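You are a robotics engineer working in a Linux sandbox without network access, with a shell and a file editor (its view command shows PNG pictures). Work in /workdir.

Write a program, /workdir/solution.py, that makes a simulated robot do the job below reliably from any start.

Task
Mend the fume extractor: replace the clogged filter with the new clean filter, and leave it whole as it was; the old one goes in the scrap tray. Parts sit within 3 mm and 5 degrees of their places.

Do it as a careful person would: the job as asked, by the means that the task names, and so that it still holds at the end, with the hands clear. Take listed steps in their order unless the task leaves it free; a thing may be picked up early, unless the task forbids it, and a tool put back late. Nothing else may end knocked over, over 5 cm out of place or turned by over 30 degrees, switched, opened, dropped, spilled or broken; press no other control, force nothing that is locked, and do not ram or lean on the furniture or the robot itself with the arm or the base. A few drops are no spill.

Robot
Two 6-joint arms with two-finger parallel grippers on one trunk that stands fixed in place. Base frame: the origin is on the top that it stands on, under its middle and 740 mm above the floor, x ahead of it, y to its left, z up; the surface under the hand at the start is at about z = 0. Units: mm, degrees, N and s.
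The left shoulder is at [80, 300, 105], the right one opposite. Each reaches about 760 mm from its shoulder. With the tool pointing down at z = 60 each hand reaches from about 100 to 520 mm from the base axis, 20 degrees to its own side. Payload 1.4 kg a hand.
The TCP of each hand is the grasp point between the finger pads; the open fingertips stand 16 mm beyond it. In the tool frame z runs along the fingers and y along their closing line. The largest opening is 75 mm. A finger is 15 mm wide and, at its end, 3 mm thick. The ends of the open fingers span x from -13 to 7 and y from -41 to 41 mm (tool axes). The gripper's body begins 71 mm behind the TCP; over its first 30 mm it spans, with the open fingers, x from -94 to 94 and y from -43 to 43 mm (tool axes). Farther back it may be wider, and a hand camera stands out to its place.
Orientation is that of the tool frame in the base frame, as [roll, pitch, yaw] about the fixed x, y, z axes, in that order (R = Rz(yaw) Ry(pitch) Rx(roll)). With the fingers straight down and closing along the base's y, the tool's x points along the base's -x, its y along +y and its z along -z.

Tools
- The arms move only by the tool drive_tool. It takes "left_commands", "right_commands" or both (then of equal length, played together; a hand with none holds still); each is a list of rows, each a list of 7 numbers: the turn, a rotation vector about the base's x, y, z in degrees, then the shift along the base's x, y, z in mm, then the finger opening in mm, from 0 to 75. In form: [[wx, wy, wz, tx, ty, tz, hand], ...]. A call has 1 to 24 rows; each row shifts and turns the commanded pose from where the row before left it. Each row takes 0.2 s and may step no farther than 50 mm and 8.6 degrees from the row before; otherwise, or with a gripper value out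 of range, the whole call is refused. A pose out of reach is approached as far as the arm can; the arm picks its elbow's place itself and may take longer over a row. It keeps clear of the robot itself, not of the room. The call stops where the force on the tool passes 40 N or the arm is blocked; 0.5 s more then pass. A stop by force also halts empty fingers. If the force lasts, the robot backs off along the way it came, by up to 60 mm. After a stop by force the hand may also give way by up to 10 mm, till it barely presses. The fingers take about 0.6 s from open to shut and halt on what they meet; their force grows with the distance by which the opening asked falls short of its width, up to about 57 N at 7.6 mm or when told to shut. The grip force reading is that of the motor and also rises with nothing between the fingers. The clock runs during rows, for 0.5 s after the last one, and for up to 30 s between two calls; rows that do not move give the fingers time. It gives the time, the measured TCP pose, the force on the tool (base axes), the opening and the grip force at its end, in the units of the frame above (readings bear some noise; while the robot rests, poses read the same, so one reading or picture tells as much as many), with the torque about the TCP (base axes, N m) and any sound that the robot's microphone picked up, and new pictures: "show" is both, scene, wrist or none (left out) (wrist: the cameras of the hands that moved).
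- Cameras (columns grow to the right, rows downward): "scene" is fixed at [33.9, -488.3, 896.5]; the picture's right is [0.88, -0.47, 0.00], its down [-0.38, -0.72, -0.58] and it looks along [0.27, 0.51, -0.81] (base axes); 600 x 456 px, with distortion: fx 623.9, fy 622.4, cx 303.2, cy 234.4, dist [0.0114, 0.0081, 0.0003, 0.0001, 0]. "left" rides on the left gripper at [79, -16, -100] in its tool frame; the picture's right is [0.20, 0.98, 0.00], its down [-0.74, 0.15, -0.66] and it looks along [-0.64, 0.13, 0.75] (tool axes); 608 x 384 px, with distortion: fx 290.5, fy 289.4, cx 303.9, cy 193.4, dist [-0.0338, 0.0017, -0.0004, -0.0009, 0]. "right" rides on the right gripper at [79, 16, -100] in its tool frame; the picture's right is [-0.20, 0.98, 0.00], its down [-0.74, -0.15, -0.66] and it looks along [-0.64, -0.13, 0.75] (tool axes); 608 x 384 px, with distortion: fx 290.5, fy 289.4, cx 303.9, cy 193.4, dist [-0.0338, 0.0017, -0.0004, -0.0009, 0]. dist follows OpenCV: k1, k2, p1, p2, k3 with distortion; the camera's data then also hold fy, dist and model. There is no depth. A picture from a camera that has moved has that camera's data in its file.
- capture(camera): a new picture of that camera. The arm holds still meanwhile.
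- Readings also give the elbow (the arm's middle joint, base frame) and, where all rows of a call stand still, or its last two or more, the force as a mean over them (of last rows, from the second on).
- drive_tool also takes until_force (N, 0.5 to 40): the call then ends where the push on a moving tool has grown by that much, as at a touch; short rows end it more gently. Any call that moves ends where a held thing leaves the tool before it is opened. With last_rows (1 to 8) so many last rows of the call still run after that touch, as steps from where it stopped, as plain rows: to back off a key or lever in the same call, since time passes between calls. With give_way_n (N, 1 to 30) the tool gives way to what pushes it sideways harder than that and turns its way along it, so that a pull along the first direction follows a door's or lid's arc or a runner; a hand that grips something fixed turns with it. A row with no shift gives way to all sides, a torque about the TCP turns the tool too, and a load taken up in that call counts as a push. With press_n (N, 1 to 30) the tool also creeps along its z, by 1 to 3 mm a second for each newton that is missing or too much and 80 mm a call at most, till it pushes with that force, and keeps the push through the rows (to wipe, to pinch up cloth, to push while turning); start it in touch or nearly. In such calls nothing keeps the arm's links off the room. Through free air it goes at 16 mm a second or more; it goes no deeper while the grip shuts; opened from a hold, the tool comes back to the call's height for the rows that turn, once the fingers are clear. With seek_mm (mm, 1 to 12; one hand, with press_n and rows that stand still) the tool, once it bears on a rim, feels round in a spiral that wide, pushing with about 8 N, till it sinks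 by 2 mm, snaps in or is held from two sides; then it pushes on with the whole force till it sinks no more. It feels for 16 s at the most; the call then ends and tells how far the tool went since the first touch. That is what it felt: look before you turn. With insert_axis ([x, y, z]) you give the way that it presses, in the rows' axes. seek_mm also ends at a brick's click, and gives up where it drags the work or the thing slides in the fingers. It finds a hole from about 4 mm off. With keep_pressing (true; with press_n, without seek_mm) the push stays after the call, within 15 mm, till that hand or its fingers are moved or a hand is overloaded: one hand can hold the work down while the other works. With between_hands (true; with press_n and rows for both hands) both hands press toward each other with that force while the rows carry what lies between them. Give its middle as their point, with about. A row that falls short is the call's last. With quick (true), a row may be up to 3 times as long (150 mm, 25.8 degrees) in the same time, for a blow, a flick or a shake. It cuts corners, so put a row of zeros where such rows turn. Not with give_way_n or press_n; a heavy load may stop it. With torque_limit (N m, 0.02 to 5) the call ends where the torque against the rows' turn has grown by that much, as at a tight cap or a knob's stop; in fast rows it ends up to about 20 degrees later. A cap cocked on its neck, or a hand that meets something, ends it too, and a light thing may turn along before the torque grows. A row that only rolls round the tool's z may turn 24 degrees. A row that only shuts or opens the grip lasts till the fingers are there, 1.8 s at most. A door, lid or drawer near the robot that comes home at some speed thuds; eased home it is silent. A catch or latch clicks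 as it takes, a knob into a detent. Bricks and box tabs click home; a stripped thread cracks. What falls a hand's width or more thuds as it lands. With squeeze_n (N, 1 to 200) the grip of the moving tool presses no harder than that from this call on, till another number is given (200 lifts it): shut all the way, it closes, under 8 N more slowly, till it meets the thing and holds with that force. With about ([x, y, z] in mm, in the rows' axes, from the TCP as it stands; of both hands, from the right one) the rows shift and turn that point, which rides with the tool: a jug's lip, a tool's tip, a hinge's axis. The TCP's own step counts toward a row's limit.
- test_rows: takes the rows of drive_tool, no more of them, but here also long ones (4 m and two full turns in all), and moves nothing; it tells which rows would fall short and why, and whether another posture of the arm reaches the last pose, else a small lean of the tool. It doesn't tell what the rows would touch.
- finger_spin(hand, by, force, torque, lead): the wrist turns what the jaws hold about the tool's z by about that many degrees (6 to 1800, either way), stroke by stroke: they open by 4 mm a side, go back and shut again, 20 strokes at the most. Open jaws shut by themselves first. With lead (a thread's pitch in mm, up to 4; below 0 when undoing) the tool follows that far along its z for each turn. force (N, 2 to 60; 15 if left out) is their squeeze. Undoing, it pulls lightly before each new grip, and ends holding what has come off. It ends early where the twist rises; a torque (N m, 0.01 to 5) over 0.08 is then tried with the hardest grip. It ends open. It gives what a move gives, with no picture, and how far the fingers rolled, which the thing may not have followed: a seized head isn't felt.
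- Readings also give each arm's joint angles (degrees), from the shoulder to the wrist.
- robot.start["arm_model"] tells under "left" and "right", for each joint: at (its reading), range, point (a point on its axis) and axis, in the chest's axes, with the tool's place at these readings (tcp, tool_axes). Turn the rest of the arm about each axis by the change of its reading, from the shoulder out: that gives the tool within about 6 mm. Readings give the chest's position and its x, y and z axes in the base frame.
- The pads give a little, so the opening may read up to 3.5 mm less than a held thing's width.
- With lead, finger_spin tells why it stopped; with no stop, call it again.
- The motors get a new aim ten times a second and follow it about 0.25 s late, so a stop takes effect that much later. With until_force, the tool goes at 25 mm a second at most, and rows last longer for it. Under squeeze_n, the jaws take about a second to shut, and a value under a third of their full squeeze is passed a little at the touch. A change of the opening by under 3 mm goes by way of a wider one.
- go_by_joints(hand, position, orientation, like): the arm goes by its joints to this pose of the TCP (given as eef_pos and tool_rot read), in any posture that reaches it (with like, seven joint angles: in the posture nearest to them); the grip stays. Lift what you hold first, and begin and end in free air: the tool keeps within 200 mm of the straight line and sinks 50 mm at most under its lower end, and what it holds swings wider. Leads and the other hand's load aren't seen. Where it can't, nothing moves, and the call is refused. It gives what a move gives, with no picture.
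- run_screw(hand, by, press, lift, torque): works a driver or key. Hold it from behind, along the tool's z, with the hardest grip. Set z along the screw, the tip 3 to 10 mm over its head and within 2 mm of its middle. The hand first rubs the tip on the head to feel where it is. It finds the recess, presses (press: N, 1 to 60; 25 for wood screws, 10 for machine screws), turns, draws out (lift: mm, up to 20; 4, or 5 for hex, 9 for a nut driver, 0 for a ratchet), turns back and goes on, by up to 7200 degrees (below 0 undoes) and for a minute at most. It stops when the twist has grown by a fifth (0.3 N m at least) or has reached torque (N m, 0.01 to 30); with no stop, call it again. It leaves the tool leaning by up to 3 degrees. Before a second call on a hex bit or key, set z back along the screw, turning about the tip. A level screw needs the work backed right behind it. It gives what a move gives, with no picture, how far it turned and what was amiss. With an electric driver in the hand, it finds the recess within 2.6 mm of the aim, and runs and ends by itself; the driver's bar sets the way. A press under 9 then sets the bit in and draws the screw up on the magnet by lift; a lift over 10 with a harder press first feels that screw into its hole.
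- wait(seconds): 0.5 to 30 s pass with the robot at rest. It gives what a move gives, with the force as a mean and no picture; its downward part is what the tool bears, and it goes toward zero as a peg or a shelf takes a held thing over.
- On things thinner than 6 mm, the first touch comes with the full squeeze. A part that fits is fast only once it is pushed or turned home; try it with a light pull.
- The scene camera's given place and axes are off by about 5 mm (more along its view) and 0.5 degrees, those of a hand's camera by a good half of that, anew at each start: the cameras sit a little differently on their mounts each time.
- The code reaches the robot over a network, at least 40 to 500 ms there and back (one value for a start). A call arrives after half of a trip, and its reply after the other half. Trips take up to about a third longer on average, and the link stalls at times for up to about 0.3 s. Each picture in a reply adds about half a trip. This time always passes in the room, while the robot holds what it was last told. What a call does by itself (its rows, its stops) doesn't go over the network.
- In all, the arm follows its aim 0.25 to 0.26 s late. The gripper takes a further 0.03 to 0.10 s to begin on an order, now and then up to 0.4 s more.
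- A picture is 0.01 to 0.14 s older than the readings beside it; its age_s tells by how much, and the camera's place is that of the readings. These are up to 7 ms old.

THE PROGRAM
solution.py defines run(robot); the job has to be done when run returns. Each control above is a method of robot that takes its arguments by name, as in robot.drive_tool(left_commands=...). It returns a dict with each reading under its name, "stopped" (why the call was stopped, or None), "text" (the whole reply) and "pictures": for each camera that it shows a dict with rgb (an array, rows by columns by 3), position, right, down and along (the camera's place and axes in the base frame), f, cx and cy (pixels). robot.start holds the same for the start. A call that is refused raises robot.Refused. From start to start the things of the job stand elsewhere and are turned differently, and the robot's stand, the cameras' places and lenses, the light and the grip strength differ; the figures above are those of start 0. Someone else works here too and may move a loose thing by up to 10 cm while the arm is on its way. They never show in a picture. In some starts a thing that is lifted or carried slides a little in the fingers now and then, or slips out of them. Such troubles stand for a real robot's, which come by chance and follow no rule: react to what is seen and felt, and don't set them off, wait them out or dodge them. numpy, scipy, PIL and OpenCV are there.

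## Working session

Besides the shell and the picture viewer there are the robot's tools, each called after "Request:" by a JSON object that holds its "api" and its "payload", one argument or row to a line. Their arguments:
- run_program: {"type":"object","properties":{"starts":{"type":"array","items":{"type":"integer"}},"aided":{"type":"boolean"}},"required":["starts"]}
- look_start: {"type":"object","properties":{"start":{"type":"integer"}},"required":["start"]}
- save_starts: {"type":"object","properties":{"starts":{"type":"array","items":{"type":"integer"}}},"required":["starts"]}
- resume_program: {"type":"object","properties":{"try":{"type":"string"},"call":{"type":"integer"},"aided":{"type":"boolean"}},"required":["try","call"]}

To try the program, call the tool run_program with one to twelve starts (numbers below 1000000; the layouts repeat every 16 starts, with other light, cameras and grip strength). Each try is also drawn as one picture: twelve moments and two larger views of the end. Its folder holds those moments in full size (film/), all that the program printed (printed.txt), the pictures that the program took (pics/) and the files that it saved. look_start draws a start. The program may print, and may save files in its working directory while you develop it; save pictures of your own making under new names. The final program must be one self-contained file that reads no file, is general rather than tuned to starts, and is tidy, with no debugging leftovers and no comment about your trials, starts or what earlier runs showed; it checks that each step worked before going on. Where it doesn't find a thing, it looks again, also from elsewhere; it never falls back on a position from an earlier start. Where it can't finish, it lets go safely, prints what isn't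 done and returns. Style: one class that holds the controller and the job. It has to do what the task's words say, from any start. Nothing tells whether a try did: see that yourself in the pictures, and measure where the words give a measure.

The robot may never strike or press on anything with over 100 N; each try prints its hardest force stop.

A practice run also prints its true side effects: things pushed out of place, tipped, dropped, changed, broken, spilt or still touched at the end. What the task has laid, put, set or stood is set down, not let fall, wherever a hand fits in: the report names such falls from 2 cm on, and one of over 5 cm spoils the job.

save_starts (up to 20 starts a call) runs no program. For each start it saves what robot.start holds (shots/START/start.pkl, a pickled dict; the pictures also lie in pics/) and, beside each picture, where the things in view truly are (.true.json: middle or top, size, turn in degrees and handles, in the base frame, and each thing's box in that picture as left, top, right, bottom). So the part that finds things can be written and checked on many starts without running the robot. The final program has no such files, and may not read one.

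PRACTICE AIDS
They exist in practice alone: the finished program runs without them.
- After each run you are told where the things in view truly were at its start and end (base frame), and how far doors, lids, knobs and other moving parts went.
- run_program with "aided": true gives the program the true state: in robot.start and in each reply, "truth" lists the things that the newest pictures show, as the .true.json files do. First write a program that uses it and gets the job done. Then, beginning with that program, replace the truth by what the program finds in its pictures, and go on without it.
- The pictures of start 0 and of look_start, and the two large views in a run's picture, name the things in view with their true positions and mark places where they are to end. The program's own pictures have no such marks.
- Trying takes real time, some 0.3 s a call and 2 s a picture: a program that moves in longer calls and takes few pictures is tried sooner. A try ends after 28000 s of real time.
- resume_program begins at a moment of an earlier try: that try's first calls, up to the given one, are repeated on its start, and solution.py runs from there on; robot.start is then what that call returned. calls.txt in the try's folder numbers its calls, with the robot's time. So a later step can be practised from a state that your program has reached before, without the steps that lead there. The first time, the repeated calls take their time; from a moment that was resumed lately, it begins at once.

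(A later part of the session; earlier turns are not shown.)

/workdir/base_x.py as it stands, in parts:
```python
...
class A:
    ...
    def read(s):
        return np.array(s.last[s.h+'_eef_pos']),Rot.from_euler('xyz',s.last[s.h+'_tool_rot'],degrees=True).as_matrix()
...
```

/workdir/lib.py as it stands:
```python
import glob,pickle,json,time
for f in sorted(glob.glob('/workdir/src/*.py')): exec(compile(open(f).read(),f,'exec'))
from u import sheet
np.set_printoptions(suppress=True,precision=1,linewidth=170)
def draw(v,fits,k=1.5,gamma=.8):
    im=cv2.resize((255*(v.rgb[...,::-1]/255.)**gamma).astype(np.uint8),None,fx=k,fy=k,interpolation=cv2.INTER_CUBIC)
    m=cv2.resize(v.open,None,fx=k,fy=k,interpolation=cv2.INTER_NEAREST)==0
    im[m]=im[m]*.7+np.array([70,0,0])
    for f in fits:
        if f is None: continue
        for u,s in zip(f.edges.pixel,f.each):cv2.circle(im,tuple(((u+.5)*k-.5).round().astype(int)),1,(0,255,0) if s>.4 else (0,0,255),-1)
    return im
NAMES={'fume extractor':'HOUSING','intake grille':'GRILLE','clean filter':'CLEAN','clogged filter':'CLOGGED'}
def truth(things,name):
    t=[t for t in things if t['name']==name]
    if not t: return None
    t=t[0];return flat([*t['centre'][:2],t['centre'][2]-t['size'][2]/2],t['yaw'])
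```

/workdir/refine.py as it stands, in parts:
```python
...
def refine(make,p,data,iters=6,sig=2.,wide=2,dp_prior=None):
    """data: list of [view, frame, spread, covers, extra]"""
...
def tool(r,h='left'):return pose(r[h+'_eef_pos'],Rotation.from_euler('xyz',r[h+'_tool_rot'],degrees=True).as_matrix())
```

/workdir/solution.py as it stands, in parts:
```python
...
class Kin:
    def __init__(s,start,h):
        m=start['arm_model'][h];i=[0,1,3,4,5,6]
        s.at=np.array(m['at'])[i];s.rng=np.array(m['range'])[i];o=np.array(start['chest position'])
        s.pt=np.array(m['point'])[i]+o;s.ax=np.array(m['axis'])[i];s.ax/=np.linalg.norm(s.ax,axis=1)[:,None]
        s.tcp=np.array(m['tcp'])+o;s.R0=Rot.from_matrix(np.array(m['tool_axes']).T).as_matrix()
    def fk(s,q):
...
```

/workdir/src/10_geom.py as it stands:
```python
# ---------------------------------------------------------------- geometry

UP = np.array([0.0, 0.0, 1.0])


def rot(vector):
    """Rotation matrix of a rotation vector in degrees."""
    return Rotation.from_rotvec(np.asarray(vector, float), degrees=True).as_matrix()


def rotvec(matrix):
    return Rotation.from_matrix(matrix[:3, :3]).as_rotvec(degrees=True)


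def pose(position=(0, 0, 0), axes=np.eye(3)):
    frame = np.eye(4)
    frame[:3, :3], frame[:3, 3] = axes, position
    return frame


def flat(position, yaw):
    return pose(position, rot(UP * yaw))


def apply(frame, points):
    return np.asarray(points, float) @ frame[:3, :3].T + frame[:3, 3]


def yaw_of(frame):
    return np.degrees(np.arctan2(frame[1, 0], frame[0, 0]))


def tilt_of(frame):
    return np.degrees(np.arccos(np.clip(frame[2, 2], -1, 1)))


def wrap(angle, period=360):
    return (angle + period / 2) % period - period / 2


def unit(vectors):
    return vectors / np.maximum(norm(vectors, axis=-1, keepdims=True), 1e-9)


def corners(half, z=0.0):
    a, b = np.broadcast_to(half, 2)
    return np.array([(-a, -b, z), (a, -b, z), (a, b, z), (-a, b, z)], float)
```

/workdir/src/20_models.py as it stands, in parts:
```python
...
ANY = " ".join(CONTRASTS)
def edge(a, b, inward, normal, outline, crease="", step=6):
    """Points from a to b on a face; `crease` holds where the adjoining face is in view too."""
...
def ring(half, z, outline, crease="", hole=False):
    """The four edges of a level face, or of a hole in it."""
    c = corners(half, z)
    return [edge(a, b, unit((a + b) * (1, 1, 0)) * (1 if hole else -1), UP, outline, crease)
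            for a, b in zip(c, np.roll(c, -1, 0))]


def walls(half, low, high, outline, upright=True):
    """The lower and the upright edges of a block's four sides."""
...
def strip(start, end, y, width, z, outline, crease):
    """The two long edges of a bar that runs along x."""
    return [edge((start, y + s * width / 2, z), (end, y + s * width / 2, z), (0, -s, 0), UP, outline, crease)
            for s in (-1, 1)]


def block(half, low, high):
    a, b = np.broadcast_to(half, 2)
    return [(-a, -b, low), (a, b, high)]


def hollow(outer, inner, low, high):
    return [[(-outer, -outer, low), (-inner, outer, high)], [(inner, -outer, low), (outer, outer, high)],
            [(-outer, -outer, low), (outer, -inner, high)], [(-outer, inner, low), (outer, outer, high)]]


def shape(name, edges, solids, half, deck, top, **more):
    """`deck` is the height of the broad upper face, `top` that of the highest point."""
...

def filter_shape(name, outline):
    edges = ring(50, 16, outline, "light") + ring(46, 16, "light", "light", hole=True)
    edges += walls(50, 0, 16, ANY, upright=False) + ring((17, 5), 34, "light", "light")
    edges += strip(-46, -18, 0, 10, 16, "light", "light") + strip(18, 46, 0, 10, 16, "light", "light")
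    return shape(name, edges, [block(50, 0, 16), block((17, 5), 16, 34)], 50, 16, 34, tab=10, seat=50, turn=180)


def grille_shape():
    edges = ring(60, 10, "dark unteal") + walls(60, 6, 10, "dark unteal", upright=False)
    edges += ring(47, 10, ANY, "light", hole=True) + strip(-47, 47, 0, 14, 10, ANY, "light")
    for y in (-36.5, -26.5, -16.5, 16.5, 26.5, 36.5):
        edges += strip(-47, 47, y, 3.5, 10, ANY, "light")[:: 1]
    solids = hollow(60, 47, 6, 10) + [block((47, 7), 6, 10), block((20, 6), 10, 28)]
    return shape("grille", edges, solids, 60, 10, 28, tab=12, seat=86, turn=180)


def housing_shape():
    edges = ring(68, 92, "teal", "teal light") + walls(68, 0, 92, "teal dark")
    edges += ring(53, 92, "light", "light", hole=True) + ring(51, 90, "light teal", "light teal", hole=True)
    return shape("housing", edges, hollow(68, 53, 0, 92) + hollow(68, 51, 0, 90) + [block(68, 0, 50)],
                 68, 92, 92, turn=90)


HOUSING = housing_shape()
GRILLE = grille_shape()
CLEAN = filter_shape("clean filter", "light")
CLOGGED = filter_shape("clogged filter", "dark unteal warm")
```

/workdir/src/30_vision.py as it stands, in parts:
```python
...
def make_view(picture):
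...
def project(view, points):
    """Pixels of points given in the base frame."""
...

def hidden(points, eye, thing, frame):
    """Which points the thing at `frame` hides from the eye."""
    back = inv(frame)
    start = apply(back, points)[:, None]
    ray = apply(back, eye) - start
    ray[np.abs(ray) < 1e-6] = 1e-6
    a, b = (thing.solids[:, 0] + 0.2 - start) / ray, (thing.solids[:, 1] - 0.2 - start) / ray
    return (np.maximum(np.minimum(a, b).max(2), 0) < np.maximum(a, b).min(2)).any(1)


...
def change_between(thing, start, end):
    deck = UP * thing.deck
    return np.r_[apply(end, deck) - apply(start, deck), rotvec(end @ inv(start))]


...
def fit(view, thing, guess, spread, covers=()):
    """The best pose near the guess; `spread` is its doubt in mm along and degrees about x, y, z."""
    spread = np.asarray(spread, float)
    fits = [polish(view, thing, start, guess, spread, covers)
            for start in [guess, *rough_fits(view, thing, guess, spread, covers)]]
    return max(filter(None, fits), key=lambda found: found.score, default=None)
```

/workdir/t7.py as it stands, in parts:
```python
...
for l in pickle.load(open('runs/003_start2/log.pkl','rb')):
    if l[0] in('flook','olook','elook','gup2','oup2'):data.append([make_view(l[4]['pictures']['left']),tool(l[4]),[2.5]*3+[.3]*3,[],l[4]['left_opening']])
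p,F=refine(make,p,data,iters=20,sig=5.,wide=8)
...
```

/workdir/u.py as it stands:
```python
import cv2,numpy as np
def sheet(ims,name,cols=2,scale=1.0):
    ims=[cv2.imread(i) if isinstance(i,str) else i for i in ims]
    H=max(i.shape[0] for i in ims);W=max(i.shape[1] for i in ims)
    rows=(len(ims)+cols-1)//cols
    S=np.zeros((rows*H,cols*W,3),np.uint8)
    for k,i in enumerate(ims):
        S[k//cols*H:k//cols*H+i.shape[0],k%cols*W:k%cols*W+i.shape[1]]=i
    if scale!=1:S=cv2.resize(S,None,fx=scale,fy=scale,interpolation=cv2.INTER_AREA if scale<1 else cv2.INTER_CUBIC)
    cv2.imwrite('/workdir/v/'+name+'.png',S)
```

View /workdir/v/a.png

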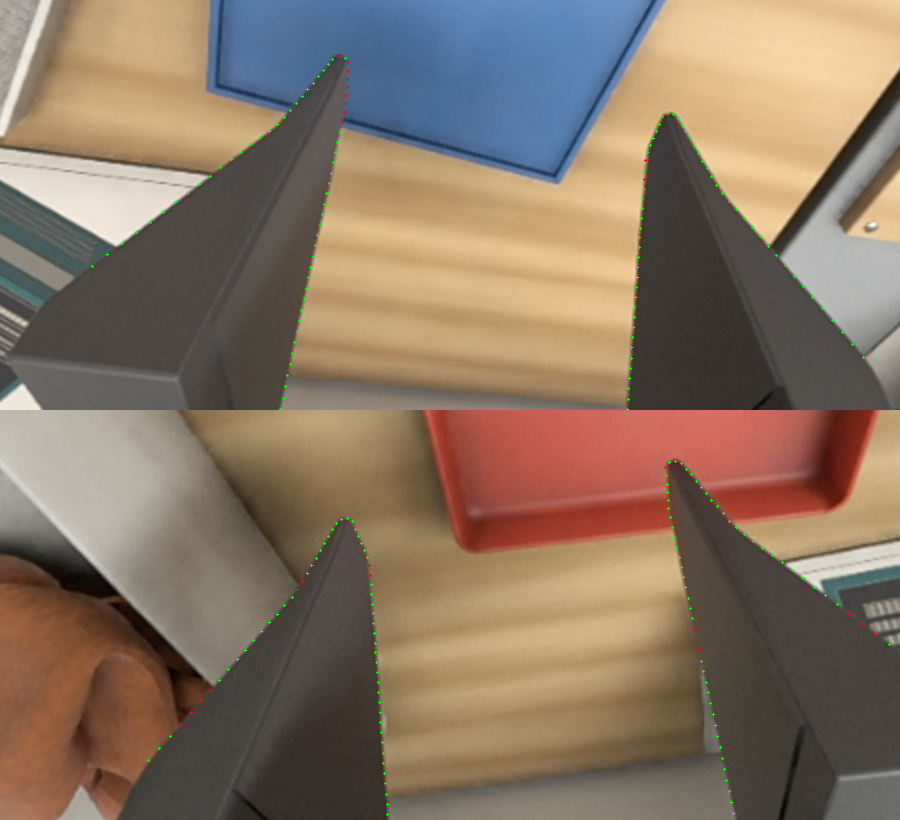

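```bash
cd /workdir; python3 - <<'EOF'
s=open('src/20_models.py').read()
s=s.replace('''HOUSING = housing_shape()''','''def finger_sections(opening, side):
    """Cross-sections of a finger from its tip up: outer, inner and far corner (tool frame)."""
    sections = np.array([[(5.2, 3, 16), (5.2, 0, 16), (-8.8, 0.4, 16)],
                         [(3.7, 8, -7.3), (3.7, 0, -7.3), (-29.8, 1.6, -7.3)],
                         [(4.6, 23.5, -47.3), (4.6, 0, -47.3), (-65.8, 3.7, -47.3)],
                         [(6, 25, -62), (6, 0, -62), (-66, 3.7, -62)]])
    return (sections + (0, opening / 2, 0)) * (1, side, 1)


def fingers_shape(opening):
    edges = []
    for side in (-1, 1):
        tip, knee, root, _ = finger_sections(opening, side)
        front, pad = (1, 0, 0), (0, -side, 0)
        for a, b, inward, normal in ((tip[0], knee[0], pad, front), (knee[0], root[0], pad, front),
                                     (tip[0], tip[1], -UP, front), (tip[1], tip[2], -UP, pad),
                                     (tip[2], knee[2], front, pad), (knee[2], root[2], front, pad)):
            edges.append(edge(a, b, inward, normal, "dark", step=2.5))
    return shape("fingers", edges, [block(1, -100, -99)], 0, 0, 0)


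HOUSING = housing_shape()''')
open('src/20_models.py','w').write(s)
s=open('src/30_vision.py').read()
s=s.replace('''def hidden(points''','''def mask_hand(view, tool, opening):
    """Shut out the part of a hand camera's picture that shows the hand itself."""
    pieces = [[(6, y, z) for y in (-62, 62) for z in (-60, -95)]]
    for side in (-1, 1):
        sections = finger_sections(opening, side)
        pieces += [np.vstack(pair) for pair in zip(sections, sections[1:])]
    for piece in pieces:
        hull = cv2.convexHull(np.rint(project(view, apply(tool, piece))).astype(np.int32))
        cv2.fillConvexPoly(view.open, hull, 0)
        cv2.polylines(view.open, [hull], True, 0, 6)


def hidden(points''')
open('src/30_vision.py','w').write(s)
EOF
cat >> refine.py <<'EOF'
def mount(start,h):
    v=make_view(start['pictures'][h]);T=tool(start,h)
    f=fit(v,fingers_shape(start[h+'_opening']),T,[3]*3+[.3]*3)
    return inv(v.frame)@T@inv(f.frame)@v.frame
def hview(r,h,M):
    v=make_view(r['pictures'][h]);v.frame=v.frame@M;mask_hand(v,tool(r,h),r[h+'_opening']);return v
EOF
cat > t8.py <<'EOF'
from refine import *
LL=pickle.load(open('runs/003_start2/log.pkl','rb'));L={l[0]:l[4] for l in LL}
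M=mount(pickle.load(open('shots/2/start.pkl','rb')),'left');print(M[:3,3])
S=[8,8,8,3,3,3]
def D(names,thing,cover=None):
    out=[]
    for n in names:
        v=hview(L[n],'left',M);cov=[]
        if cover: cov=[(cover[0],fit(v,cover[0],truth(L[n]['truth'],cover[1]),S).frame)]
        out.append([v,truth(L[n]['truth'],thing),S,cov,None])
    return out
def mk_h(p,_):
    e=ring(68,92,"teal","teal light")+walls(p['w'],p['z0'],92,"teal dark")+ring(p['c'],92,"light","light",hole=True)+ring(p['p'],p['zp'],"light teal","light teal",hole=True)
    return shape('h',e,hollow(68,p['c'],0,92)+hollow(68,p['p'],0,p['zp'])+[block(68,0,50)],68,92,92)
p,F=refine(mk_h,dict(w=68,z0=0,c=53,p=51,zp=90),D(['olook','oh140','oh110','odown','elook','eh140','eh100','eh150','oup','oup2'],'fume extractor'),iters=4)
def mk_f(p,_):
    e=ring(50,16,'light','light')+ring(p['i'],16,'light','light',hole=True)+walls(50,p['z0'],16,ANY,upright=False)+ring((p['hl'],p['hw']),p['hz'],'light','light')
    e+=strip(-46,-18,0,p['b'],p['bz'],'light','light')+strip(18,46,0,p['b'],p['bz'],'light','light')
    return shape('f',e,[block(50,0,16),block((p['hl'],p['hw']),16,p['hz'])],50,16,34)
p,F=refine(mk_f,dict(i=46,z0=0,hl=18,hw=5,hz=34,b=10,bz=16),D(['flook','fh','fdown','fshut','flift','fcarry','oup','oup2'],'clean filter'),iters=5)
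def mk_g(p,_):
    e=ring(60,10,"dark unteal")+walls(60,p['z0'],10,"dark unteal",upright=False)+ring((p['ix'],p['iy']),10,ANY,'light',hole=True)+strip(-47,47,0,p['b'],p['zb'],ANY,'light')
    for y in(p['y1'],p['y2'],p['y3']):e+=strip(-47,47,y,p['w'],p['zs'],ANY,'light')+strip(-47,47,-y,p['w'],p['zs'],ANY,'light')
    e+=ring((p['hl'],p['hw']),p['hz'],'light','light')
    return shape('g',e,hollow(60,47,6,10)+[block((47,7),6,p['zb']),block((p['hl'],p['hw']),10,p['hz'])],60,10,28)
dd=D(['look','h150','gdown','gshut','glift2','glow','gopen','gup','gup2'],'intake grille')
p,F=refine(mk_g,dict(z0=6,ix=47,iy=47,b=14,zb=10,y1=16.5,y2=26.5,y3=36.5,w=3.5,zs=10,hl=20,hw=6,hz=28),dd,iters=6)
sheet([draw(dd[i][0],[F[i]],2,.6)[:560,260:960] for i in(1,5,6,7)],'a')
EOF
python3 t8.py | grep -v '^[0-2] '
```

```text
[ 1.8  3.1 -2.3]
3 sup 0.765 min 0.71 {'w': 68.03, 'z0': 1.9, 'c': 52.84, 'p': 50.72, 'zp': 90.42}
sd {'w': 0.12, 'z0': 0.69, 'c': 0.05, 'p': 0.05, 'zp': 0.12}
3 sup 0.842 min 0.74 {'i': 46.12, 'z0': -2.68, 'hl': 19.58, 'hw': 4.86, 'hz': 33.39, 'b': 10.07, 'bz': 16.52}
4 sup 0.841 min 0.73 {'i': 46.12, 'z0': -2.69, 'hl': 19.62, 'hw': 4.86, 'hz': 33.21, 'b': 10.07, 'bz': 16.54}
sd {'i': 0.05, 'z0': 0.39, 'hl': 0.27, 'hw': 0.14, 'hz': 0.44, 'b': 0.15, 'bz': 0.34}
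3 sup 0.748 min 0.68 {'z0': 7.17, 'ix': 47.34, 'iy': 47.46, 'b': 14.17, 'zb': 9.91, 'y1': 16.11, 'y2': 26.17, 'y3': 36.21, 'w': 3.72, 'zs': 10.21, 'hl': 20.95, 'hw': 6.38, 'hz': 26.99}
4 sup 0.751 min 0.68 {'z0': 7.05, 'ix': 47.35, 'iy': 47.45, 'b': 14.16, 'zb': 10.17, 'y1': 16.08, 'y2': 26.12, 'y3': 36.14, 'w': 3.72, 'zs': 10.47, 'hl': 20.93, 'hw': 6.54, 'hz': 26.84}
5 sup 0.752 min 0.68 {'z0': 7.01, 'ix': 47.36, 'iy': 47.45, 'b': 14.16, 'zb': 10.27, 'y1': 16.05, 'y2': 26.08, 'y3': 36.09, 'w': 3.73, 'zs': 10.64, 'hl': 20.91, 'hw': 6.65, 'hz': 26.76}
sd {'z0': 0.69, 'ix': 0.11, 'iy': 0.07, 'b': 0.15, 'zb': 0.81, 'y1': 0.07, 'y2': 0.1, 'y3': 0.13, 'w': 0.05, 'zs': 0.47, 'hl': 0.22, 'hw': 0.12, 'hz': 0.42}
```

View /workdir/v/a.png

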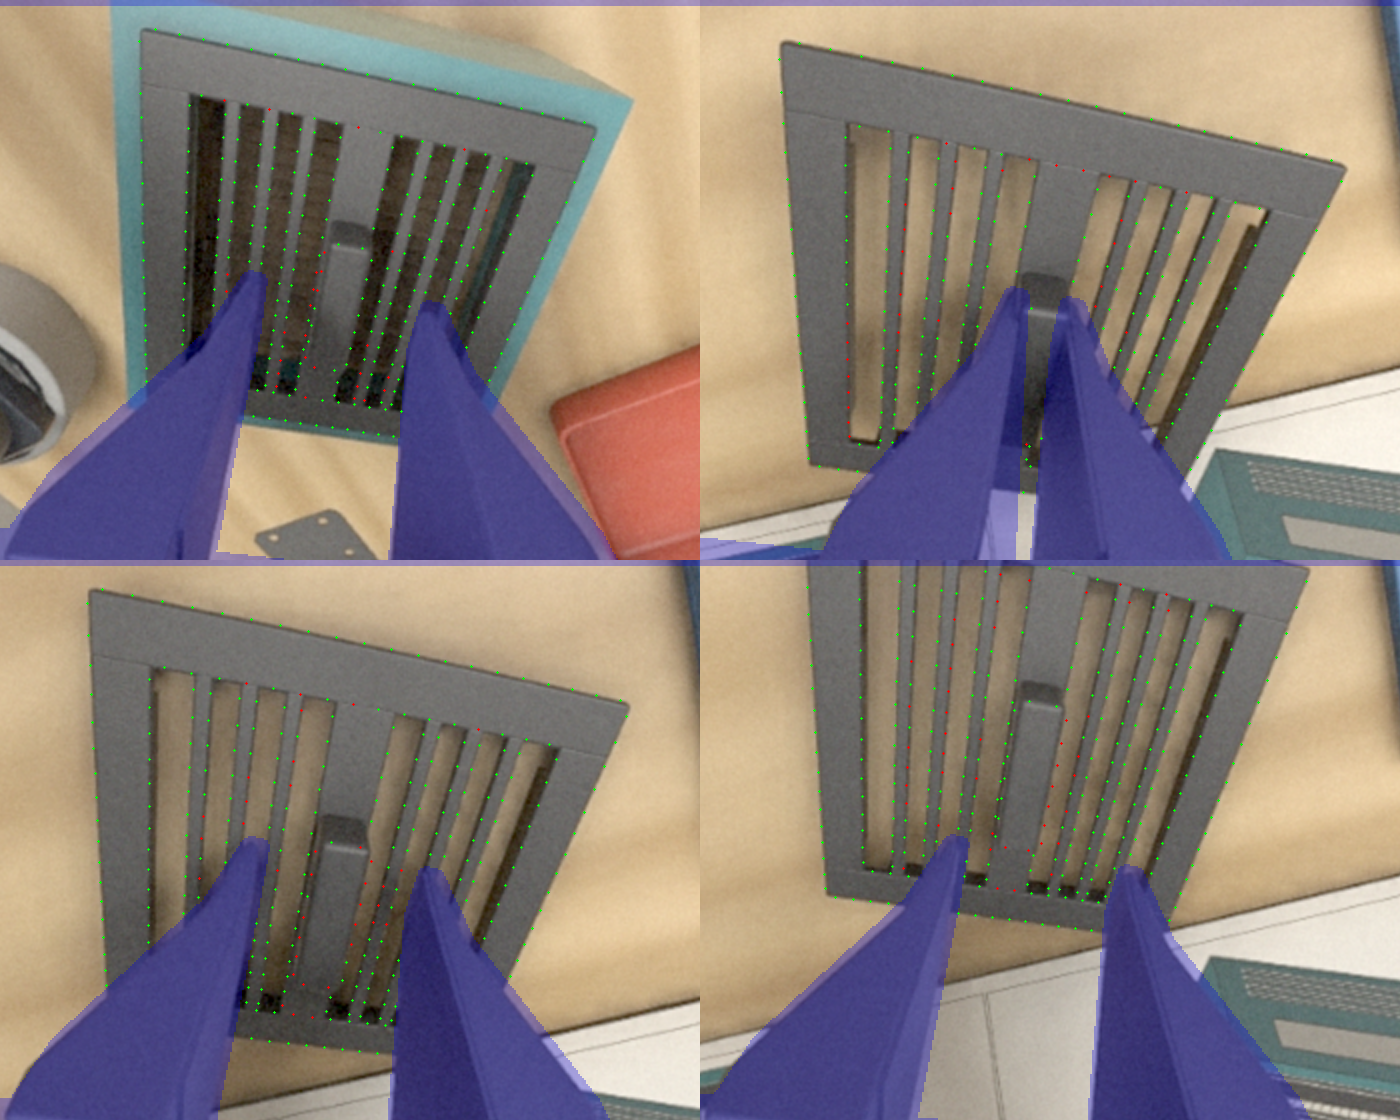

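```bash
cd /workdir; python3 - <<'EOF'
s=open('src/20_models.py').read()
s=s.replace('ring(53, 92, "light", "light", hole=True) + ring(51, 90,','ring(52.8, 92, "light", "light", hole=True) + ring(50.7, 90.3,').replace('hollow(68, 53, 0, 92) + hollow(68, 51, 0, 90)','hollow(68, 52.8, 0, 92) + hollow(68, 50.7, 0, 90.3)').replace('walls(68, 0, 92','walls(68, 2, 92')
s=s.replace('ring(47, 10, ANY','ring(47.4, 10, ANY').replace('(-36.5, -26.5, -16.5, 16.5, 26.5, 36.5)','(-36, -26, -16, 16, 26, 36)').replace('y, 3.5, 10, ANY, "light")[:: 1]','y, 3.8, 10, ANY, "light")').replace('walls(60, 6, 10','walls(60, 7, 10').replace('hollow(60, 47, 6, 10)','hollow(60, 47.4, 7, 10)')
s=s.replace('walls(50, 0, 16, ANY, upright=False) + ring((17, 5), 34','walls(50, -2.7, 16, ANY, upright=False) + ring((19.6, 4.9), 33').replace('block(50, 0, 16), block((17, 5), 16, 34)','block(50, -2.7, 16), block((19.6, 4.9), 16, 33)')
open('src/20_models.py','w').write(s)
EOF
cat > t9.py <<'EOF'
from refine import *
from kin import Kin
LL=pickle.load(open('runs/003_start2/log.pkl','rb'));L={l[0]:l[4] for l in LL}
st=pickle.load(open('shots/2/start.pkl','rb'));M=mount(st,'left')
S=[8,8,8,3,3,3]
O=flat([200,-11,0],-129)
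for tag,_,_,_,r in LL[1:]:
    v=hview(r,'left',M);s=tag.ljust(14);T=tool(r)
    if norm(T[:2,3]-O[:2,3])<30:
        cov=[];f=None
        if tag[0] in 'lhdwg':
            f=fit(v,GRILLE,truth(r['truth'],'intake grille'),S);cov=[(GRILLE,f.frame)]
        if tag in('olift2','olift3'):f=fit(v,CLOGGED,truth(r['truth'],'clogged filter'),S);cov=[(CLOGGED,f.frame)]
        if tag[0]=='f' and tag not in('fopen','fup'):f=fit(v,CLEAN,truth(r['truth'],'clean filter'),S);cov=[(CLEAN,f.frame)]
        h=fit(v,HOUSING,O,S,cov);s+=str(change_between(HOUSING,O,h.frame))+' %.2f %d'%(h.support,h.points)
        if tag in('olook','oh140','oh110','odown','oshut','olift'):f=fit(v,CLOGGED,h.frame@pose([0,0,50]),[2,2,5,1,1,1],[(HOUSING,h.frame)])
        if f: s+='  rel %s %s %.2f'%((inv(h.frame)@f.frame)[:3,3],rotvec(inv(h.frame)@f.frame),f.support)
        if f and r['left_opening']<15: s+='  inhand %s %s'%((inv(T)@f.frame)[:3,3],rotvec(inv(T)@f.frame@pose(axes=rot([0,180,0]))))
    else:
        nm='intake grille' if tag[0]=='g' else 'clean filter' if tag[0]=='f' else 'clogged filter';th=globals()[NAMES[nm]];t=truth(r['truth'],nm)
        if t is None: continue
        f=fit(v,th,t,S);s+=str(change_between(th,t,f.frame))+' %.2f %d'%(f.support,f.points)
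        if r['left_opening']<15: s+='  inhand %s %s'%((inv(T)@f.frame)[:3,3],rotvec(inv(T)@f.frame@pose(axes=rot([0,180,0]))))
    print(s)
EOF
python3 t9.py
```

```text
look          [ -9.9 -15.8   3.4  -2.7   0.3   0.2] 0.90 65  rel [-0.6 -0.1 87.3] [-0.5 -0.2 -0.1] 0.79
h150          [-3.8 -5.9  2.  -2.5  0.6  0.6] 0.65 84  rel [ 7.  -0.1 86.6] [ 0.  -0.3 -0.1] 0.79
d[1, 0, 0]    [-3.8 -5.5  1.9 -2.7  0.7  0.6] 0.64 85  rel [ 7.  -0.1 86.5] [ 0.  -0.1 -0. ] 0.79
d[1, 0, 0]    [-3.8 -5.5  1.9 -2.5  0.7  0.5] 0.65 85  rel [ 7.  -0.1 86.6] [ 0.1 -0.2  0. ] 0.79
d[1, 0, 0]    [-3.9 -5.7  1.6 -2.5  0.9  0.5] 0.63 85  rel [ 7.  -0.2 86.5] [ 0.3 -0.2 -0. ] 0.77
d[2, 0, 0]    [-3.9 -5.9  1.9 -2.6  0.7  0.5] 0.66 86  rel [ 7.  -0.1 86.7] [ 0.  -0.2  0. ] 0.78
d[-1, 0, 0]   [-3.9 -6.   2.  -2.4  1.   0.5] 0.67 86  rel [ 7.  -0.2 86.5] [ 0.4 -0.1  0. ] 0.78
d[-1, 0, 0]   [-4.8 -6.2  1.7 -2.4  0.8  0.3] 0.66 86  rel [ 7.  -0.2 86.6] [ 0.2 -0.2 -0. ] 0.78
d[-1, 0, 0]   [-5.1 -6.2  2.  -2.3  0.9  0.3] 0.67 86  rel [ 7.  -0.2 86.6] [ 0.3 -0.2  0. ] 0.79
d[-2, 0, 0]   [-5.3 -6.5  2.  -2.8  0.7  0.3] 0.64 85  rel [ 6.9 -0.1 86.5] [-0.1 -0.  -0.1] 0.78
d[0, 2, 0]    [ -9.2 -11.4   2.7  -2.7   0.9   0.3] 0.87 71  rel [ 0.  -0.2 86.4] [ 0.3 -0.   0. ] 0.79
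d[0, 2, 0]    [ -9.  -11.4   2.6  -2.8   0.8   0.4] 0.89 71  rel [ 0.1 -0.1 86.4] [ 0.1 -0.1  0. ] 0.77
d[0, -2, 0]   [ -9.4 -11.5   2.6  -2.6   1.    0.3] 0.88 71  rel [ 0.  -0.2 86.5] [ 0.3 -0.   0. ] 0.77
d[0, -2, 0]   [ 2.7  3.3  1.5 -2.   1.3  0.3] 0.63 61  rel [ 6.3 -0.4 86.4] [ 0.8 -0.4 -0.1] 0.65
d[0, 0, -3]   [-5.3 -6.4  2.1 -2.4  1.   0.3] 0.65 85  rel [ 7.  -0.3 86.5] [ 0.4 -0.2 -0. ] 0.78
d[0, 0, -3]   [-5.1 -6.5  2.  -2.7  1.   0.3] 0.65 85  rel [ 7.  -0.2 86.4] [ 0.2  0.  -0. ] 0.77
d[0, 0, 3]    [-4.8 -6.1  2.2 -2.5  1.1  0.3] 0.65 84  rel [ 7.  -0.2 86.4] [ 0.4 -0.  -0. ] 0.79
d[0, 0, 3]    [-5.3 -6.   1.8 -2.4  0.9  0.3] 0.67 83  rel [ 7.  -0.2 86.5] [ 0.2 -0.2 -0. ] 0.80
w[0, 0, 2]    [-5.  -6.5  1.9 -2.4  0.8  0.3] 0.65 84  rel [ 7.  -0.2 86.6] [ 0.2 -0.2 -0. ] 0.79
w[0, 0, 2]    [ -9.  -11.7   2.2  -2.6   1.    0.4] 0.90 66  rel [-0.  -0.2 86.5] [ 0.2 -0.   0. ] 0.80
w[0, 0, -2]   [-5.  -6.2  1.8 -2.5  0.8  0.3] 0.64 84  rel [ 7.  -0.2 86.6] [ 0.1 -0.2 -0. ] 0.79
w[0, 0, -2]   [-4.9 -6.3  2.1 -2.6  1.   0.3] 0.65 86  rel [ 7.  -0.2 86.4] [ 0.3 -0.  -0. ] 0.78
gdown         [-4.4 -5.1  2.4 -2.5  1.1  0.3] 0.64 80  rel [ 7.  -0.3 86.3] [ 0.4 -0.1  0. ] 0.74
gshut         [-4.4 -4.9  2.3 -2.8  0.8  0.4] 0.70 81  rel [ 6.9 -0.1 86.3] [-0.  0.  0.] 0.75  inhand [-14.   -0.2  28. ] [-1.4 -2.9 -0.2]
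glift         [-12.5  -5.2 -14.2  -1.7   1.4   0.1] 0.50 123  rel [  3.1   6.1 114.6] [ 0.5 -0.4  0.1] 0.75  inhand [-14.3  -0.1  28.3] [-0.8 -2.8 -0.1]
glift2        [ -8.7 -11.1   2.    2.5   3.1  -0.7] 0.56 124  rel [ -1.   -3.1 123.7] [ 4.6 -2.9  0.8] 0.70  inhand [-13.5  -0.1  28.1] [-0.7 -3.1 -0.2]
gcarry        [ 1.4 -5.4  0.6 -4.5 -8.7  0.6] 0.60 251  inhand [-12.8  -0.8  30.8] [ 0.2 -1.1  0.1]
glow          [ 0.8 -5.1 -1.8 -0.6 -0.2 -0.1] 0.71 250  inhand [-12.7  -0.7  30.9] [ 0.3 -1.4  0.1]
gset          [-1.2 -5.1 -1.8  0.8  2.4  0.3] 0.66 250  inhand [-13.   -0.7  31.1] [ 0.1 -1.6  0.1]
gzero         [-1.2 -5.4 -1.9  0.7  2.3  0.3] 0.67 250  inhand [-12.9  -0.6  30.9] [ 0.1 -1.5  0.1]
gopen         [-1.5 -5.1 -1.6 -2.5 -0.9 -0.4] 0.71 260
gup           [-0.2 -5.8 -1.2 -2.2 -0.7 -0.3] 0.68 299
gup2          [ 2.5 -9.4 -0.3 -2.1 -1.1 -0.5] 0.71 263
olook         [ -9.4 -14.2   3.8  -2.9   0.6   0.2] 0.79 197  rel [-0.1 -0.1 55.2] [ 0.3 -0.3 -0. ] 0.73
oh140         [ -7.8 -11.1   2.6  -2.7   0.9   0.5] 0.75 174  rel [ 0.4 -0.1 54.6] [ 0.2  0.2 -0.1] 0.77
oh110         [ -8.2 -10.2   3.3  -2.8   1.2   0.3] 0.77 170  rel [-0.3  0.  54.4] [ 0.4 -0.3 -0.1] 0.69
odown         [-8.1 -9.8  2.8 -3.   1.1  0.4] 0.81 157  rel [-0.6  0.  54.2] [ 0.3 -0.2 -0.1] 0.66
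oshut         [-7.7 -9.6  3.  -3.   1.   0.4] 0.81 171  rel [ 2.3  0.5 54.6] [-0.3 -0.  -0.2] 0.77  inhand [-17.4  -0.4  32.7] [-0.7 -2.3 -0.3]
olift         [-8.4 -9.7  3.  -2.8  0.9  0.3] 0.75 173  rel [ 1.1 -1.3 64.7] [-0.5 -0.1 -0.1] 0.55  inhand [-16.7  -1.9  38.8] [-1.  -2.4 -0.3]
olift2        [ -9.1 -10.9   2.7  -2.4   1.    0.3] 0.85 102  rel [ 0.1  1.6 96.5] [-0.5 -0.2 -0.2] 0.83  inhand [-14.5  -0.4  33.2] [-0.4 -2.  -0.2]
olift3        [ -9.4 -11.6   2.2  -1.9   1.2   0.2] 0.85 85  rel [  0.6   2.2 116.8] [ 0.  -0.5 -0.1] 0.77  inhand [-14.4  -0.3  33.3] [-0.2 -1.9 -0.1]
ocarry        [-4.2 -9.   4.9 -2.3 -2.3 -0.3] 0.75 123  inhand [-14.   -0.8  33.1] [-0.2 -2.8 -0. ]
olow          [ -5.1 -10.5   4.4  -2.5  -2.2  -0. ] 0.76 123  inhand [-14.1  -0.8  33.2] [ 0.1 -2.5  0.1]
oset          [ -4.3 -11.1   5.2  -2.2  -2.   -0.1] 0.76 123  inhand [-14.1  -0.4  33.1] [-0.  -2.5  0.1]
ozero         [ -4.7 -10.4   5.1  -2.3  -2.   -0.1] 0.75 123  inhand [-14.2  -0.4  33.1] [-0.  -2.5  0.1]
oopen         [ -5.8 -13.2   4.7   1.1   1.   -0.4] 0.72 145
oup           [ -6.1 -12.8   5.    1.5   0.8  -0.2] 0.75 152
oup2          [ -6.1 -15.1   5.2   1.5   0.8  -0.2] 0.77 176
elook         [ -9.7 -14.8   3.7  -2.8   0.7   0.7] 0.77 196
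eh140         [ -8.7 -11.4   2.7  -2.7   0.9   1. ] 0.77 178
eh100         [ -8.3 -10.3   3.   -2.8   1.1   0.9] 0.77 167
eh150         [-10.5 -12.    2.7  -2.6   0.8   0.7] 0.77 179
flook         [ 1.4 -6.8  4.1 -1.5 -1.2  0.3] 0.91 159
fh            [ 0.2 -5.4  3.8 -1.7 -1.4  0.3] 0.85 159
fdown         [-0.5 -5.2  3.7 -1.8 -1.3  0.2] 0.79 148
fshut         [-0.9 -5.1  3.7 -1.6 -0.8 -0.2] 0.87 128  inhand [-6.1 -0.3 33.8] [-1.  -1.4 -0.1]
flift         [-1.1 -4.8  4.1 -1.3  0.1 -0.3] 0.84 128  inhand [-6.1 -0.4 33.6] [-0.5 -1.4 -0. ]
fcarry        [-10.4 -11.4   0.5  -0.8   0.4   0.2] 0.74 62  rel [ -7.1   1.6 118.3] [ 0.3 -1.  -0.1] 0.81  inhand [-6.1 -0.3 33.5] [-0.3 -1.4 -0. ]
f140          [-6.8 -7.1  2.  -3.6 -0.5  0.9] 0.61 95  rel [ -2.5   2.  102.7] [-2.6  0.8 -0.7] 0.84  inhand [-6.  -0.6 33.4] [-0.3 -1.4 -0.1]
f132          [ -8.5 -11.3   2.5  -2.6   1.    0.9] 0.88 68  rel [-7.2  0.5 96. ] [-0.8  1.  -0.8] 0.86  inhand [-6.3 -0.4 33.5] [-0.3 -1.5 -0. ]
f120          [ -8.4 -11.7   2.3  -2.5   1.2   0.9] 0.87 69  rel [-7.8  0.5 95.4] [ 0.3  0.7 -0.9] 0.86  inhand [-6.  -0.5 33.6] [ 0.  -1.2  0.1]
f75           [ -8.5 -11.1   2.4  -2.5   1.1   0.9] 0.86 68  rel [-8.5 -0.2 94.9] [-0.4  2.1 -1. ] 0.86  inhand [-5.9 -0.8 33.6] [ 0.5 -0.5 -0.1]
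fzero         [ -8.5 -11.    2.5  -2.5   1.1   0.9] 0.85 68  rel [-8.4  0.2 95.5] [-0.8  1.9 -0.9] 0.86  inhand [-5.7 -0.8 33.5] [ 0.5 -0.6 -0. ]
fopen         [-6.6 -8.   2.5 -2.9  1.   1. ] 0.49 172
fup           [-7.1 -8.1  2.4 -3.3  0.9  1.1] 0.49 179
```

```bash
cd /workdir
cat > src/15_kin.py <<'EOF'
# ---------------------------------------------------------------- kinematics

JOINTS = [0, 1, 3, 4, 5, 6]
DOWN = np.diag([-1.0, 1.0, -1.0])
FINGERTIP = np.array([-1.8, 0.0, 16.0])
HAND_OUTLINE = np.array([(x, y, z) for x, width, z in ((-2, 20, 16), (-40, 45, -45), (-94, 45, -71), (0, 62, -60),
                                                       (50, 30, -90), (96, 35, -82)) for y in (-width, 0, width)])


def make_chain(start, hand):
    model = start["arm_model"][hand]
    chest = pose(start["chest position"], Rotation.from_matrix(np.array(start["chest axes"]).T).as_matrix())
    tool = pose(model["tcp"], Rotation.from_matrix(np.array(model["tool_axes"]).T).as_matrix())
    limits = np.array(model["range"], float)[JOINTS]
    limits[2, 0] += 18  # keep the elbow from stretching out
    return SimpleNamespace(at=np.array(model["at"])[JOINTS], limits=limits, tool=chest @ tool,
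                           point=apply(chest, model["point"])[JOINTS],
                           axis=unit(np.array(model["axis"])[JOINTS] @ chest[:3, :3].T))


def forward(chain, angles):
    """Tool frames for rows of joint angles, with each joint's axis and a point on it."""
    frames = np.tile(np.eye(4), (len(angles), 1, 1))
    axes, points = [], []
    for k in range(6):
        axes.append(frames[:, :3, :3] @ chain.axis[k])
        points.append(frames[:, :3, :3] @ chain.point[k] + frames[:, :3, 3])
        turn = rot(np.outer(angles[:, k] - chain.at[k], chain.axis[k]))
        frames = frames @ pose(chain.point[k] - turn @ chain.point[k], turn)
    return frames @ chain.tool, np.stack(axes, 1), np.stack(points, 1)


def bearing(chain, frames):
    """The tool's azimuth round the arm's base, and its heading counted from that azimuth."""
    x, y = np.moveaxis(frames[..., :2, 3] - chain.point[0, :2], -1, 0)
    azimuth = np.degrees(np.arctan2(y, x))
    return azimuth, wrap(np.degrees(np.arctan2(-frames[..., 0, 1], frames[..., 1, 1])) - azimuth)


def inverse(chain, frames):
    """Joint angles for tool frames, and which of them were solved."""
    angles = np.tile(chain.at, (len(frames), 1))
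    for k, turn in zip((0, 5), np.subtract(bearing(chain, frames), np.array(bearing(chain, chain.tool))[:, None])):
        angles[:, k] += turn * np.sign(chain.axis[k, 2])
    todo = np.arange(len(frames))
    for _ in range(14):
        now, axes, points = forward(chain, angles[todo])
        error = np.hstack([frames[todo, :3, 3] - now[:, :3, 3],
                           rotvec(frames[todo, :3, :3] @ now[:, :3, :3].swapaxes(1, 2))])
        jacobian = np.concatenate([np.radians(np.cross(axes, now[:, None, :3, 3] - points)), axes], 2)
        step = np.linalg.solve(jacobian @ jacobian.swapaxes(1, 2) + 1e-3 * np.eye(6), jacobian @ error[..., None])[..., 0]
        angles[todo] += step * np.minimum(1, 25 / (np.abs(step).max(1, keepdims=True) + 1e-9))
        todo = todo[norm(error, axis=1) > 0.05]
        if not len(todo):
            break
    return angles, ~np.isin(np.arange(len(frames)), todo)


def joint_room(arm, frames):
    """Degrees left to the nearest joint stop at these true tool frames; negative if out of reach."""
    frames = np.asarray(frames)
    angles, solved = inverse(arm.chain, frames.reshape(-1, 4, 4))
    angles -= arm.offset
    room = np.minimum(angles - arm.chain.limits[:, 0], arm.chain.limits[:, 1] - angles).min(1)
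    return np.where(solved, room, -90).reshape(frames.shape[:-2])


def with_offset(chain, frames, offset):
    """The tool frames that result when the joints stand off by `offset`."""
    frames = np.asarray(frames)
    return forward(chain, inverse(chain, frames.reshape(-1, 4, 4))[0] + offset)[0].reshape(frames.shape)


def grip_on(part, turn, pitch):
    """The tool's frame in the part's frame when the fingers hold the part's tab."""
    axes = rot(UP * turn) @ rot((0, -pitch, 0)) @ DOWN
    tip = UP * (part.deck + part.grip_gap + 7 * abs(np.sin(np.radians(pitch))))
    return pose(tip - axes @ FINGERTIP, axes)

EOF
python3 - <<'EOF'
s=open('/workdir/src/10_geom.py').read()
s=s.replace('''    return Rotation.from_matrix(matrix[:3, :3]).as_rotvec(degrees=True)''','''    return Rotation.from_matrix(matrix[..., :3, :3]).as_rotvec(degrees=True)''')
s=s.replace('''    frame = np.eye(4)
    frame[:3, :3], frame[:3, 3] = axes, position
    return frame
''','''    """A 4x4 frame, or a stack of them."""
    frame = np.tile(np.eye(4), np.broadcast_shapes(np.shape(position)[:-1], np.shape(axes)[:-2]) + (1, 1))
    frame[..., :3, :3], frame[..., :3, 3] = axes, position
    return frame
''')
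s=s.replace("    return pose(position, rot(UP * yaw))","    return pose(position, rot(np.multiply.outer(yaw, UP)))")
s=s.replace('''    return np.asarray(points, float) @ frame[:3, :3].T + frame[:3, 3]''','''    shift = frame[:3, 3] if frame.ndim == 2 else frame[..., None, :3, 3]
    return np.asarray(points, float) @ frame[..., :3, :3].swapaxes(-1, -2) + shift''')
open('/workdir/src/10_geom.py','w').write(s)
s=open('/workdir/src/20_models.py').read()
a=s.index('def filter_shape');b=s.index('def housing_shape')
s=s[:a]+'''def filter_shape(name, outline):
    edges = ring(50, 20, outline, "light") + ring(46.1, 20, "light", "light", hole=True)
    edges += walls(50, 1, 20, ANY, upright=False) + ring((19.6, 4.9), 34, "light", "light")
    edges += strip(-46, -20, 0, 10, 20, "light", "light") + strip(20, 46, 0, 10, 20, "light", "light")
    return shape(name, edges, [block(50, 0, 20), block((19.6, 4.9), 20, 34)], 50, 20, 34,
                 tab=10, grip_gap=1.0, seat=50)


def grille_shape():
    edges = ring(60, 10, "dark unteal") + walls(60, 6.5, 10, "dark unteal", upright=False)
    edges += ring(47.4, 10, ANY, "light", hole=True) + strip(-47, 47, 0, 14, 10, ANY, "light")
    for y in (-36, -26, -16, 16, 26, 36):
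        edges += strip(-47, 47, y, 3.8, 10, ANY, "light")
    solids = hollow(60, 47.4, 6.5, 10) + [block((47, 7), 6.5, 10), block((20, 6), 10, 28)]
    return shape("grille", edges, solids, 60, 10, 28, tab=12, grip_gap=2.5, seat=86)


'''+s[b:]
open('/workdir/src/20_models.py','w').write(s)
EOF
cat >> lib.py <<'EOF'
def things(i):
    T={}
    for c in ['scene','left','right']:
        for t in json.load(open(f'/workdir/shots/{i}/pics/000_{c}.true.json'))['things']: T[t['name']]=t
    return list(T.values())
def start(i):return pickle.load(open(f'/workdir/shots/{i}/start.pkl','rb'))
EOF
cat > t10.py <<'EOF'
from refine import *
P=[0,8,-8,16,-16,24,-24]
for i in range(16):
    s=start(i);T=things(i);H=truth(T,'fume extractor');F=truth(T,'clean filter');Y=truth(T,'scrap tray')@pose([0,0,4]);out=''
    for h in('left','right'):
        arm=SimpleNamespace(chain=make_chain(s,h),offset=np.zeros(6));t=time.time()
        def room(frames,turns):
            G=np.array([[grip_on(CLEAN,t,p) for t in turns] for p in P])
            return np.min([joint_room(arm,f@G) for f in frames],0).max(1)
        a=room([H@pose([0,0,50]),H@pose([0,0,100])],(0,180))
        b=room([F],(0,180)) if h=='left' else room([Y],(0,90,180,270))
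        out+=' %s H%s %s%s'%(h[0],a.round().astype(int).clip(-9,99),'F' if h=='left' else 'T',b.round().astype(int).clip(-9,99)[[0,3,4]])
    print('%2d'%i,out)
print(time.time()-t)
LL=pickle.load(open('runs/003_start2/log.pkl','rb'));L={l[0]:l[4] for l in LL}
M=mount(start(2),'left');S=[8,8,8,3,3,3]
D=[[hview(L[n],'left',M),truth(L[n]['truth'],nm),S,[],None] for n,nm in [(n,'clean filter') for n in['flook','fh','fdown','fshut','flift','fcarry','oup','oup2','oopen']]+[(n,'clogged filter') for n in['oup','oup2','olook']]]
def mk_f(p,_):
    e=ring(50,20,ANY,'light')+ring(46.1,20,'light','light',hole=True)+walls(50,p['z0'],20,ANY,upright=False)+ring((p['hl'],p['hw']),p['hz'],'light','light')
    e+=strip(-46,-20,0,10,20,'light','light')+strip(20,46,0,10,20,'light','light')
    return shape('f',e,[block(50,0,20),block((p['hl'],p['hw']),20,p['hz'])],50,20,34)
p,F=refine(mk_f,dict(z0=0,hl=18,hw=5,hz=34),D,iters=4)
EOF
python3 t10.py
```

```text
 0  l H[-3 10 -9 22 -9 33 -9] F[ 4 37 -9] r H[ 9 10 11 12 13 13 15] T[29 46 27]
 1  l H[-1 -2  0 -1  1 -1  1] F[32 39 19] r H[-8  7 -9 20 -9 32 -9] T[32 36 33]
 2  l H[ 8 10 12 14 16 17 20] F[31 29 30] r H[ 6 15 -4 24 -9 34 -9] T[31 47 32]
 3  l H[ 0 10 -9 20 -9 30 -9] F[30 29 29] r H[ 3 11 -6 19 -9 26 -7] T[32 44 32]
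 4  l H[ 3  7  7 12 10 17 13] F[32 38 18] r H[-9  5 -9 18 -9 30 -9] T[30 46 27]
 5  l H[ 3  3  6  6  9  8 11] F[29 38 18] r H[-9 -9 -9  3 -9 22 -9] T[31 46 28]
 6  l H[-9 -9 -9  1 -9 16 -9] F[32 40 18] r H[ 8 14  0 21 -8 27 -6] T[32 39 34]
 7  l H[-9 -9 -9 13 -9 28 -9] F[32 34 34] r H[ 9 11 12 13 14 15 16] T[30 45 20]
 8  l H[ 5 15 -6 25 -9 34 -9] F[32 36 19] r H[ 6  6 10 11 13 16 16] T[32 41 21]
 9  l H[10 15  4 20 -2 25 -3] F[27 31 29] r H[-9 -9 -9 -9 -9 15 -9] T[31 46 27]
10  l H[-9 -9 -9  4 -9 24 -9] F[32 41 20] r H[10 12 12 13 14 14 14] T[32 45 33]
11  l H[-5  5 -7 14 -5 22 -3] F[30 32 31] r H[10 10 10  9  9  7  8] T[25 43 28]
12  l H[-9 -9 -9 -9 -5 -9 -4] F[31 34 32] r H[ 4 11 -5 17 -2 24  0] T[30 45 20]
13  l H[-9 -9 -9 12 -9 27 -9] F[29 37 18] r H[ 9 13  8 17 12 20 17] T[31 47 31]
14  l H[ 0 12 -9 22 -9 33 -9] F[32 31 32] r H[-7 -9 -4 -7 -2 -5  0] T[29 45 20]
15  l H[-9 -8 -9 13 -9 28 -9] F[32 30 31] r H[2 2 4 3 5 3 6] T[31 47 33]
0.005578279495239258
0 sup 0.802 min 0.62 {'z0': 1.43, 'hl': 17.88, 'hw': 5.02, 'hz': 33.63}
1 sup 0.838 min 0.62 {'z0': 1.56, 'hl': 17.83, 'hw': 5.02, 'hz': 33.56}
2 sup 0.838 min 0.62 {'z0': 1.58, 'hl': 17.82, 'hw': 5.02, 'hz': 33.55}
3 sup 0.837 min 0.62 {'z0': 1.58, 'hl': 17.83, 'hw': 5.02, 'hz': 33.55}
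sd {'z0': 0.28, 'hl': 0.16, 'hw': 0.1, 'hz': 0.24}
```

```bash
cd /workdir; ls . src runs; sed -i 's/ring((19.6, 4.9), 34/ring((17.9, 5), 33.7/; s/block((19.6, 4.9), 20, 34)/block((17.9, 5), 20, 33.7)/; s/walls(50, 1, 20/walls(50, 1.5, 20/; s/strip(-46, -20,/strip(-46, -18,/; s/strip(20, 46,/strip(18, 46,/' src/20_models.py; sed -n 45,125p src/20_models.py
```

```text
.:
base_x.py
kin.py
lib.py
pics
refine.py
runs
shots
solution.py
src
start0
t1.py
t10.py
t2.py
t3.py
t4.py
t5.py
t6.py
t7.py
t8.py
t9.py
u.py
v
vis0.py
x2.py

runs:
002_start0
003_start2

src:
00_head.py
10_geom.py
15_kin.py
20_models.py
30_vision.py
def block(half, low, high):
    a, b = np.broadcast_to(half, 2)
    return [(-a, -b, low), (a, b, high)]


def hollow(outer, inner, low, high):
    return [[(-outer, -outer, low), (-inner, outer, high)], [(inner, -outer, low), (outer, outer, high)],
            [(-outer, -outer, low), (outer, -inner, high)], [(-outer, inner, low), (outer, outer, high)]]


def shape(name, edges, solids, half, deck, top, **more):
    """`deck` is the height of the broad upper face, `top` that of the highest point."""
    data = np.vstack(edges)
    return SimpleNamespace(
        name=name, point=data[:, 0:3], along=data[:, 3:6], inward=data[:, 6:9], normal=data[:, 9:12],
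        outline=data[:, 12:18] > 0, crease=data[:, 18:24] > 0, solids=np.array(solids, float),
        index=np.arange(len(data)),
        half=half, deck=deck, top=top, **more)


def filter_shape(name, outline):
    edges = ring(50, 20, outline, "light") + ring(46.1, 20, "light", "light", hole=True)
    edges += walls(50, 1.5, 20, ANY, upright=False) + ring((17.9, 5), 33.7, "light", "light")
    edges += strip(-46, -18, 0, 10, 20, "light", "light") + strip(18, 46, 0, 10, 20, "light", "light")
    return shape(name, edges, [block(50, 0, 20), block((17.9, 5), 20, 33.7)], 50, 20, 34,
                 tab=10, grip_gap=1.0, seat=50)


def grille_shape():
    edges = ring(60, 10, "dark unteal") + walls(60, 6.5, 10, "dark unteal", upright=False)
    edges += ring(47.4, 10, ANY, "light", hole=True) + strip(-47, 47, 0, 14, 10, ANY, "light")
    for y in (-36, -26, -16, 16, 26, 36):
        edges += strip(-47, 47, y, 3.8, 10, ANY, "light")
    solids = hollow(60, 47.4, 6.5, 10) + [block((47, 7), 6.5, 10), block((20, 6), 10, 28)]
    return shape("grille", edges, solids, 60, 10, 28, tab=12, grip_gap=2.5, seat=86)


def housing_shape():
    edges = ring(68, 92, "teal", "teal light") + walls(68, 2, 92, "teal dark")
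    edges += ring(52.8, 92, "light", "light", hole=True) + ring(50.7, 90.3, "light teal", "light teal", hole=True)
    return shape("housing", edges, hollow(68, 52.8, 0, 92) + hollow(68, 50.7, 0, 90.3) + [block(68, 0, 50)],
                 68, 92, 92, turn=90)


def finger_sections(opening, side):
    """Cross-sections of a finger from its tip up: outer, inner and far corner (tool frame)."""
    sections = np.array([[(5.2, 3, 16), (5.2, 0, 16), (-8.8, 0.4, 16)],
                         [(3.7, 8, -7.3), (3.7, 0, -7.3), (-29.8, 1.6, -7.3)],
                         [(4.6, 23.5, -47.3), (4.6, 0, -47.3), (-65.8, 3.7, -47.3)],
                         [(6, 25, -62), (6, 0, -62), (-66, 3.7, -62)]])
    return (sections + (0, opening / 2, 0)) * (1, side, 1)


def fingers_shape(opening):
    edges = []
    for side in (-1, 1):
        tip, knee, root, _ = finger_sections(opening, side)
        front, pad = (1, 0, 0), (0, -side, 0)
        for a, b, inward, normal in ((tip[0], knee[0], pad, front), (knee[0], root[0], pad, front),
                                     (tip[0], tip[1], -UP, front), (tip[1], tip[2], -UP, pad),
                                     (tip[2], knee[2], front, pad), (knee[2], root[2], front, pad)):
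            edges.append(edge(a, b, inward, normal, "dark", step=2.5))
    return shape("fingers", edges, [block(1, -100, -99)], 0, 0, 0)


HOUSING = housing_shape()
GRILLE = grille_shape()
CLEAN = filter_shape("clean filter", "light")
CLOGGED = filter_shape("clogged filter", "dark unteal warm")
```

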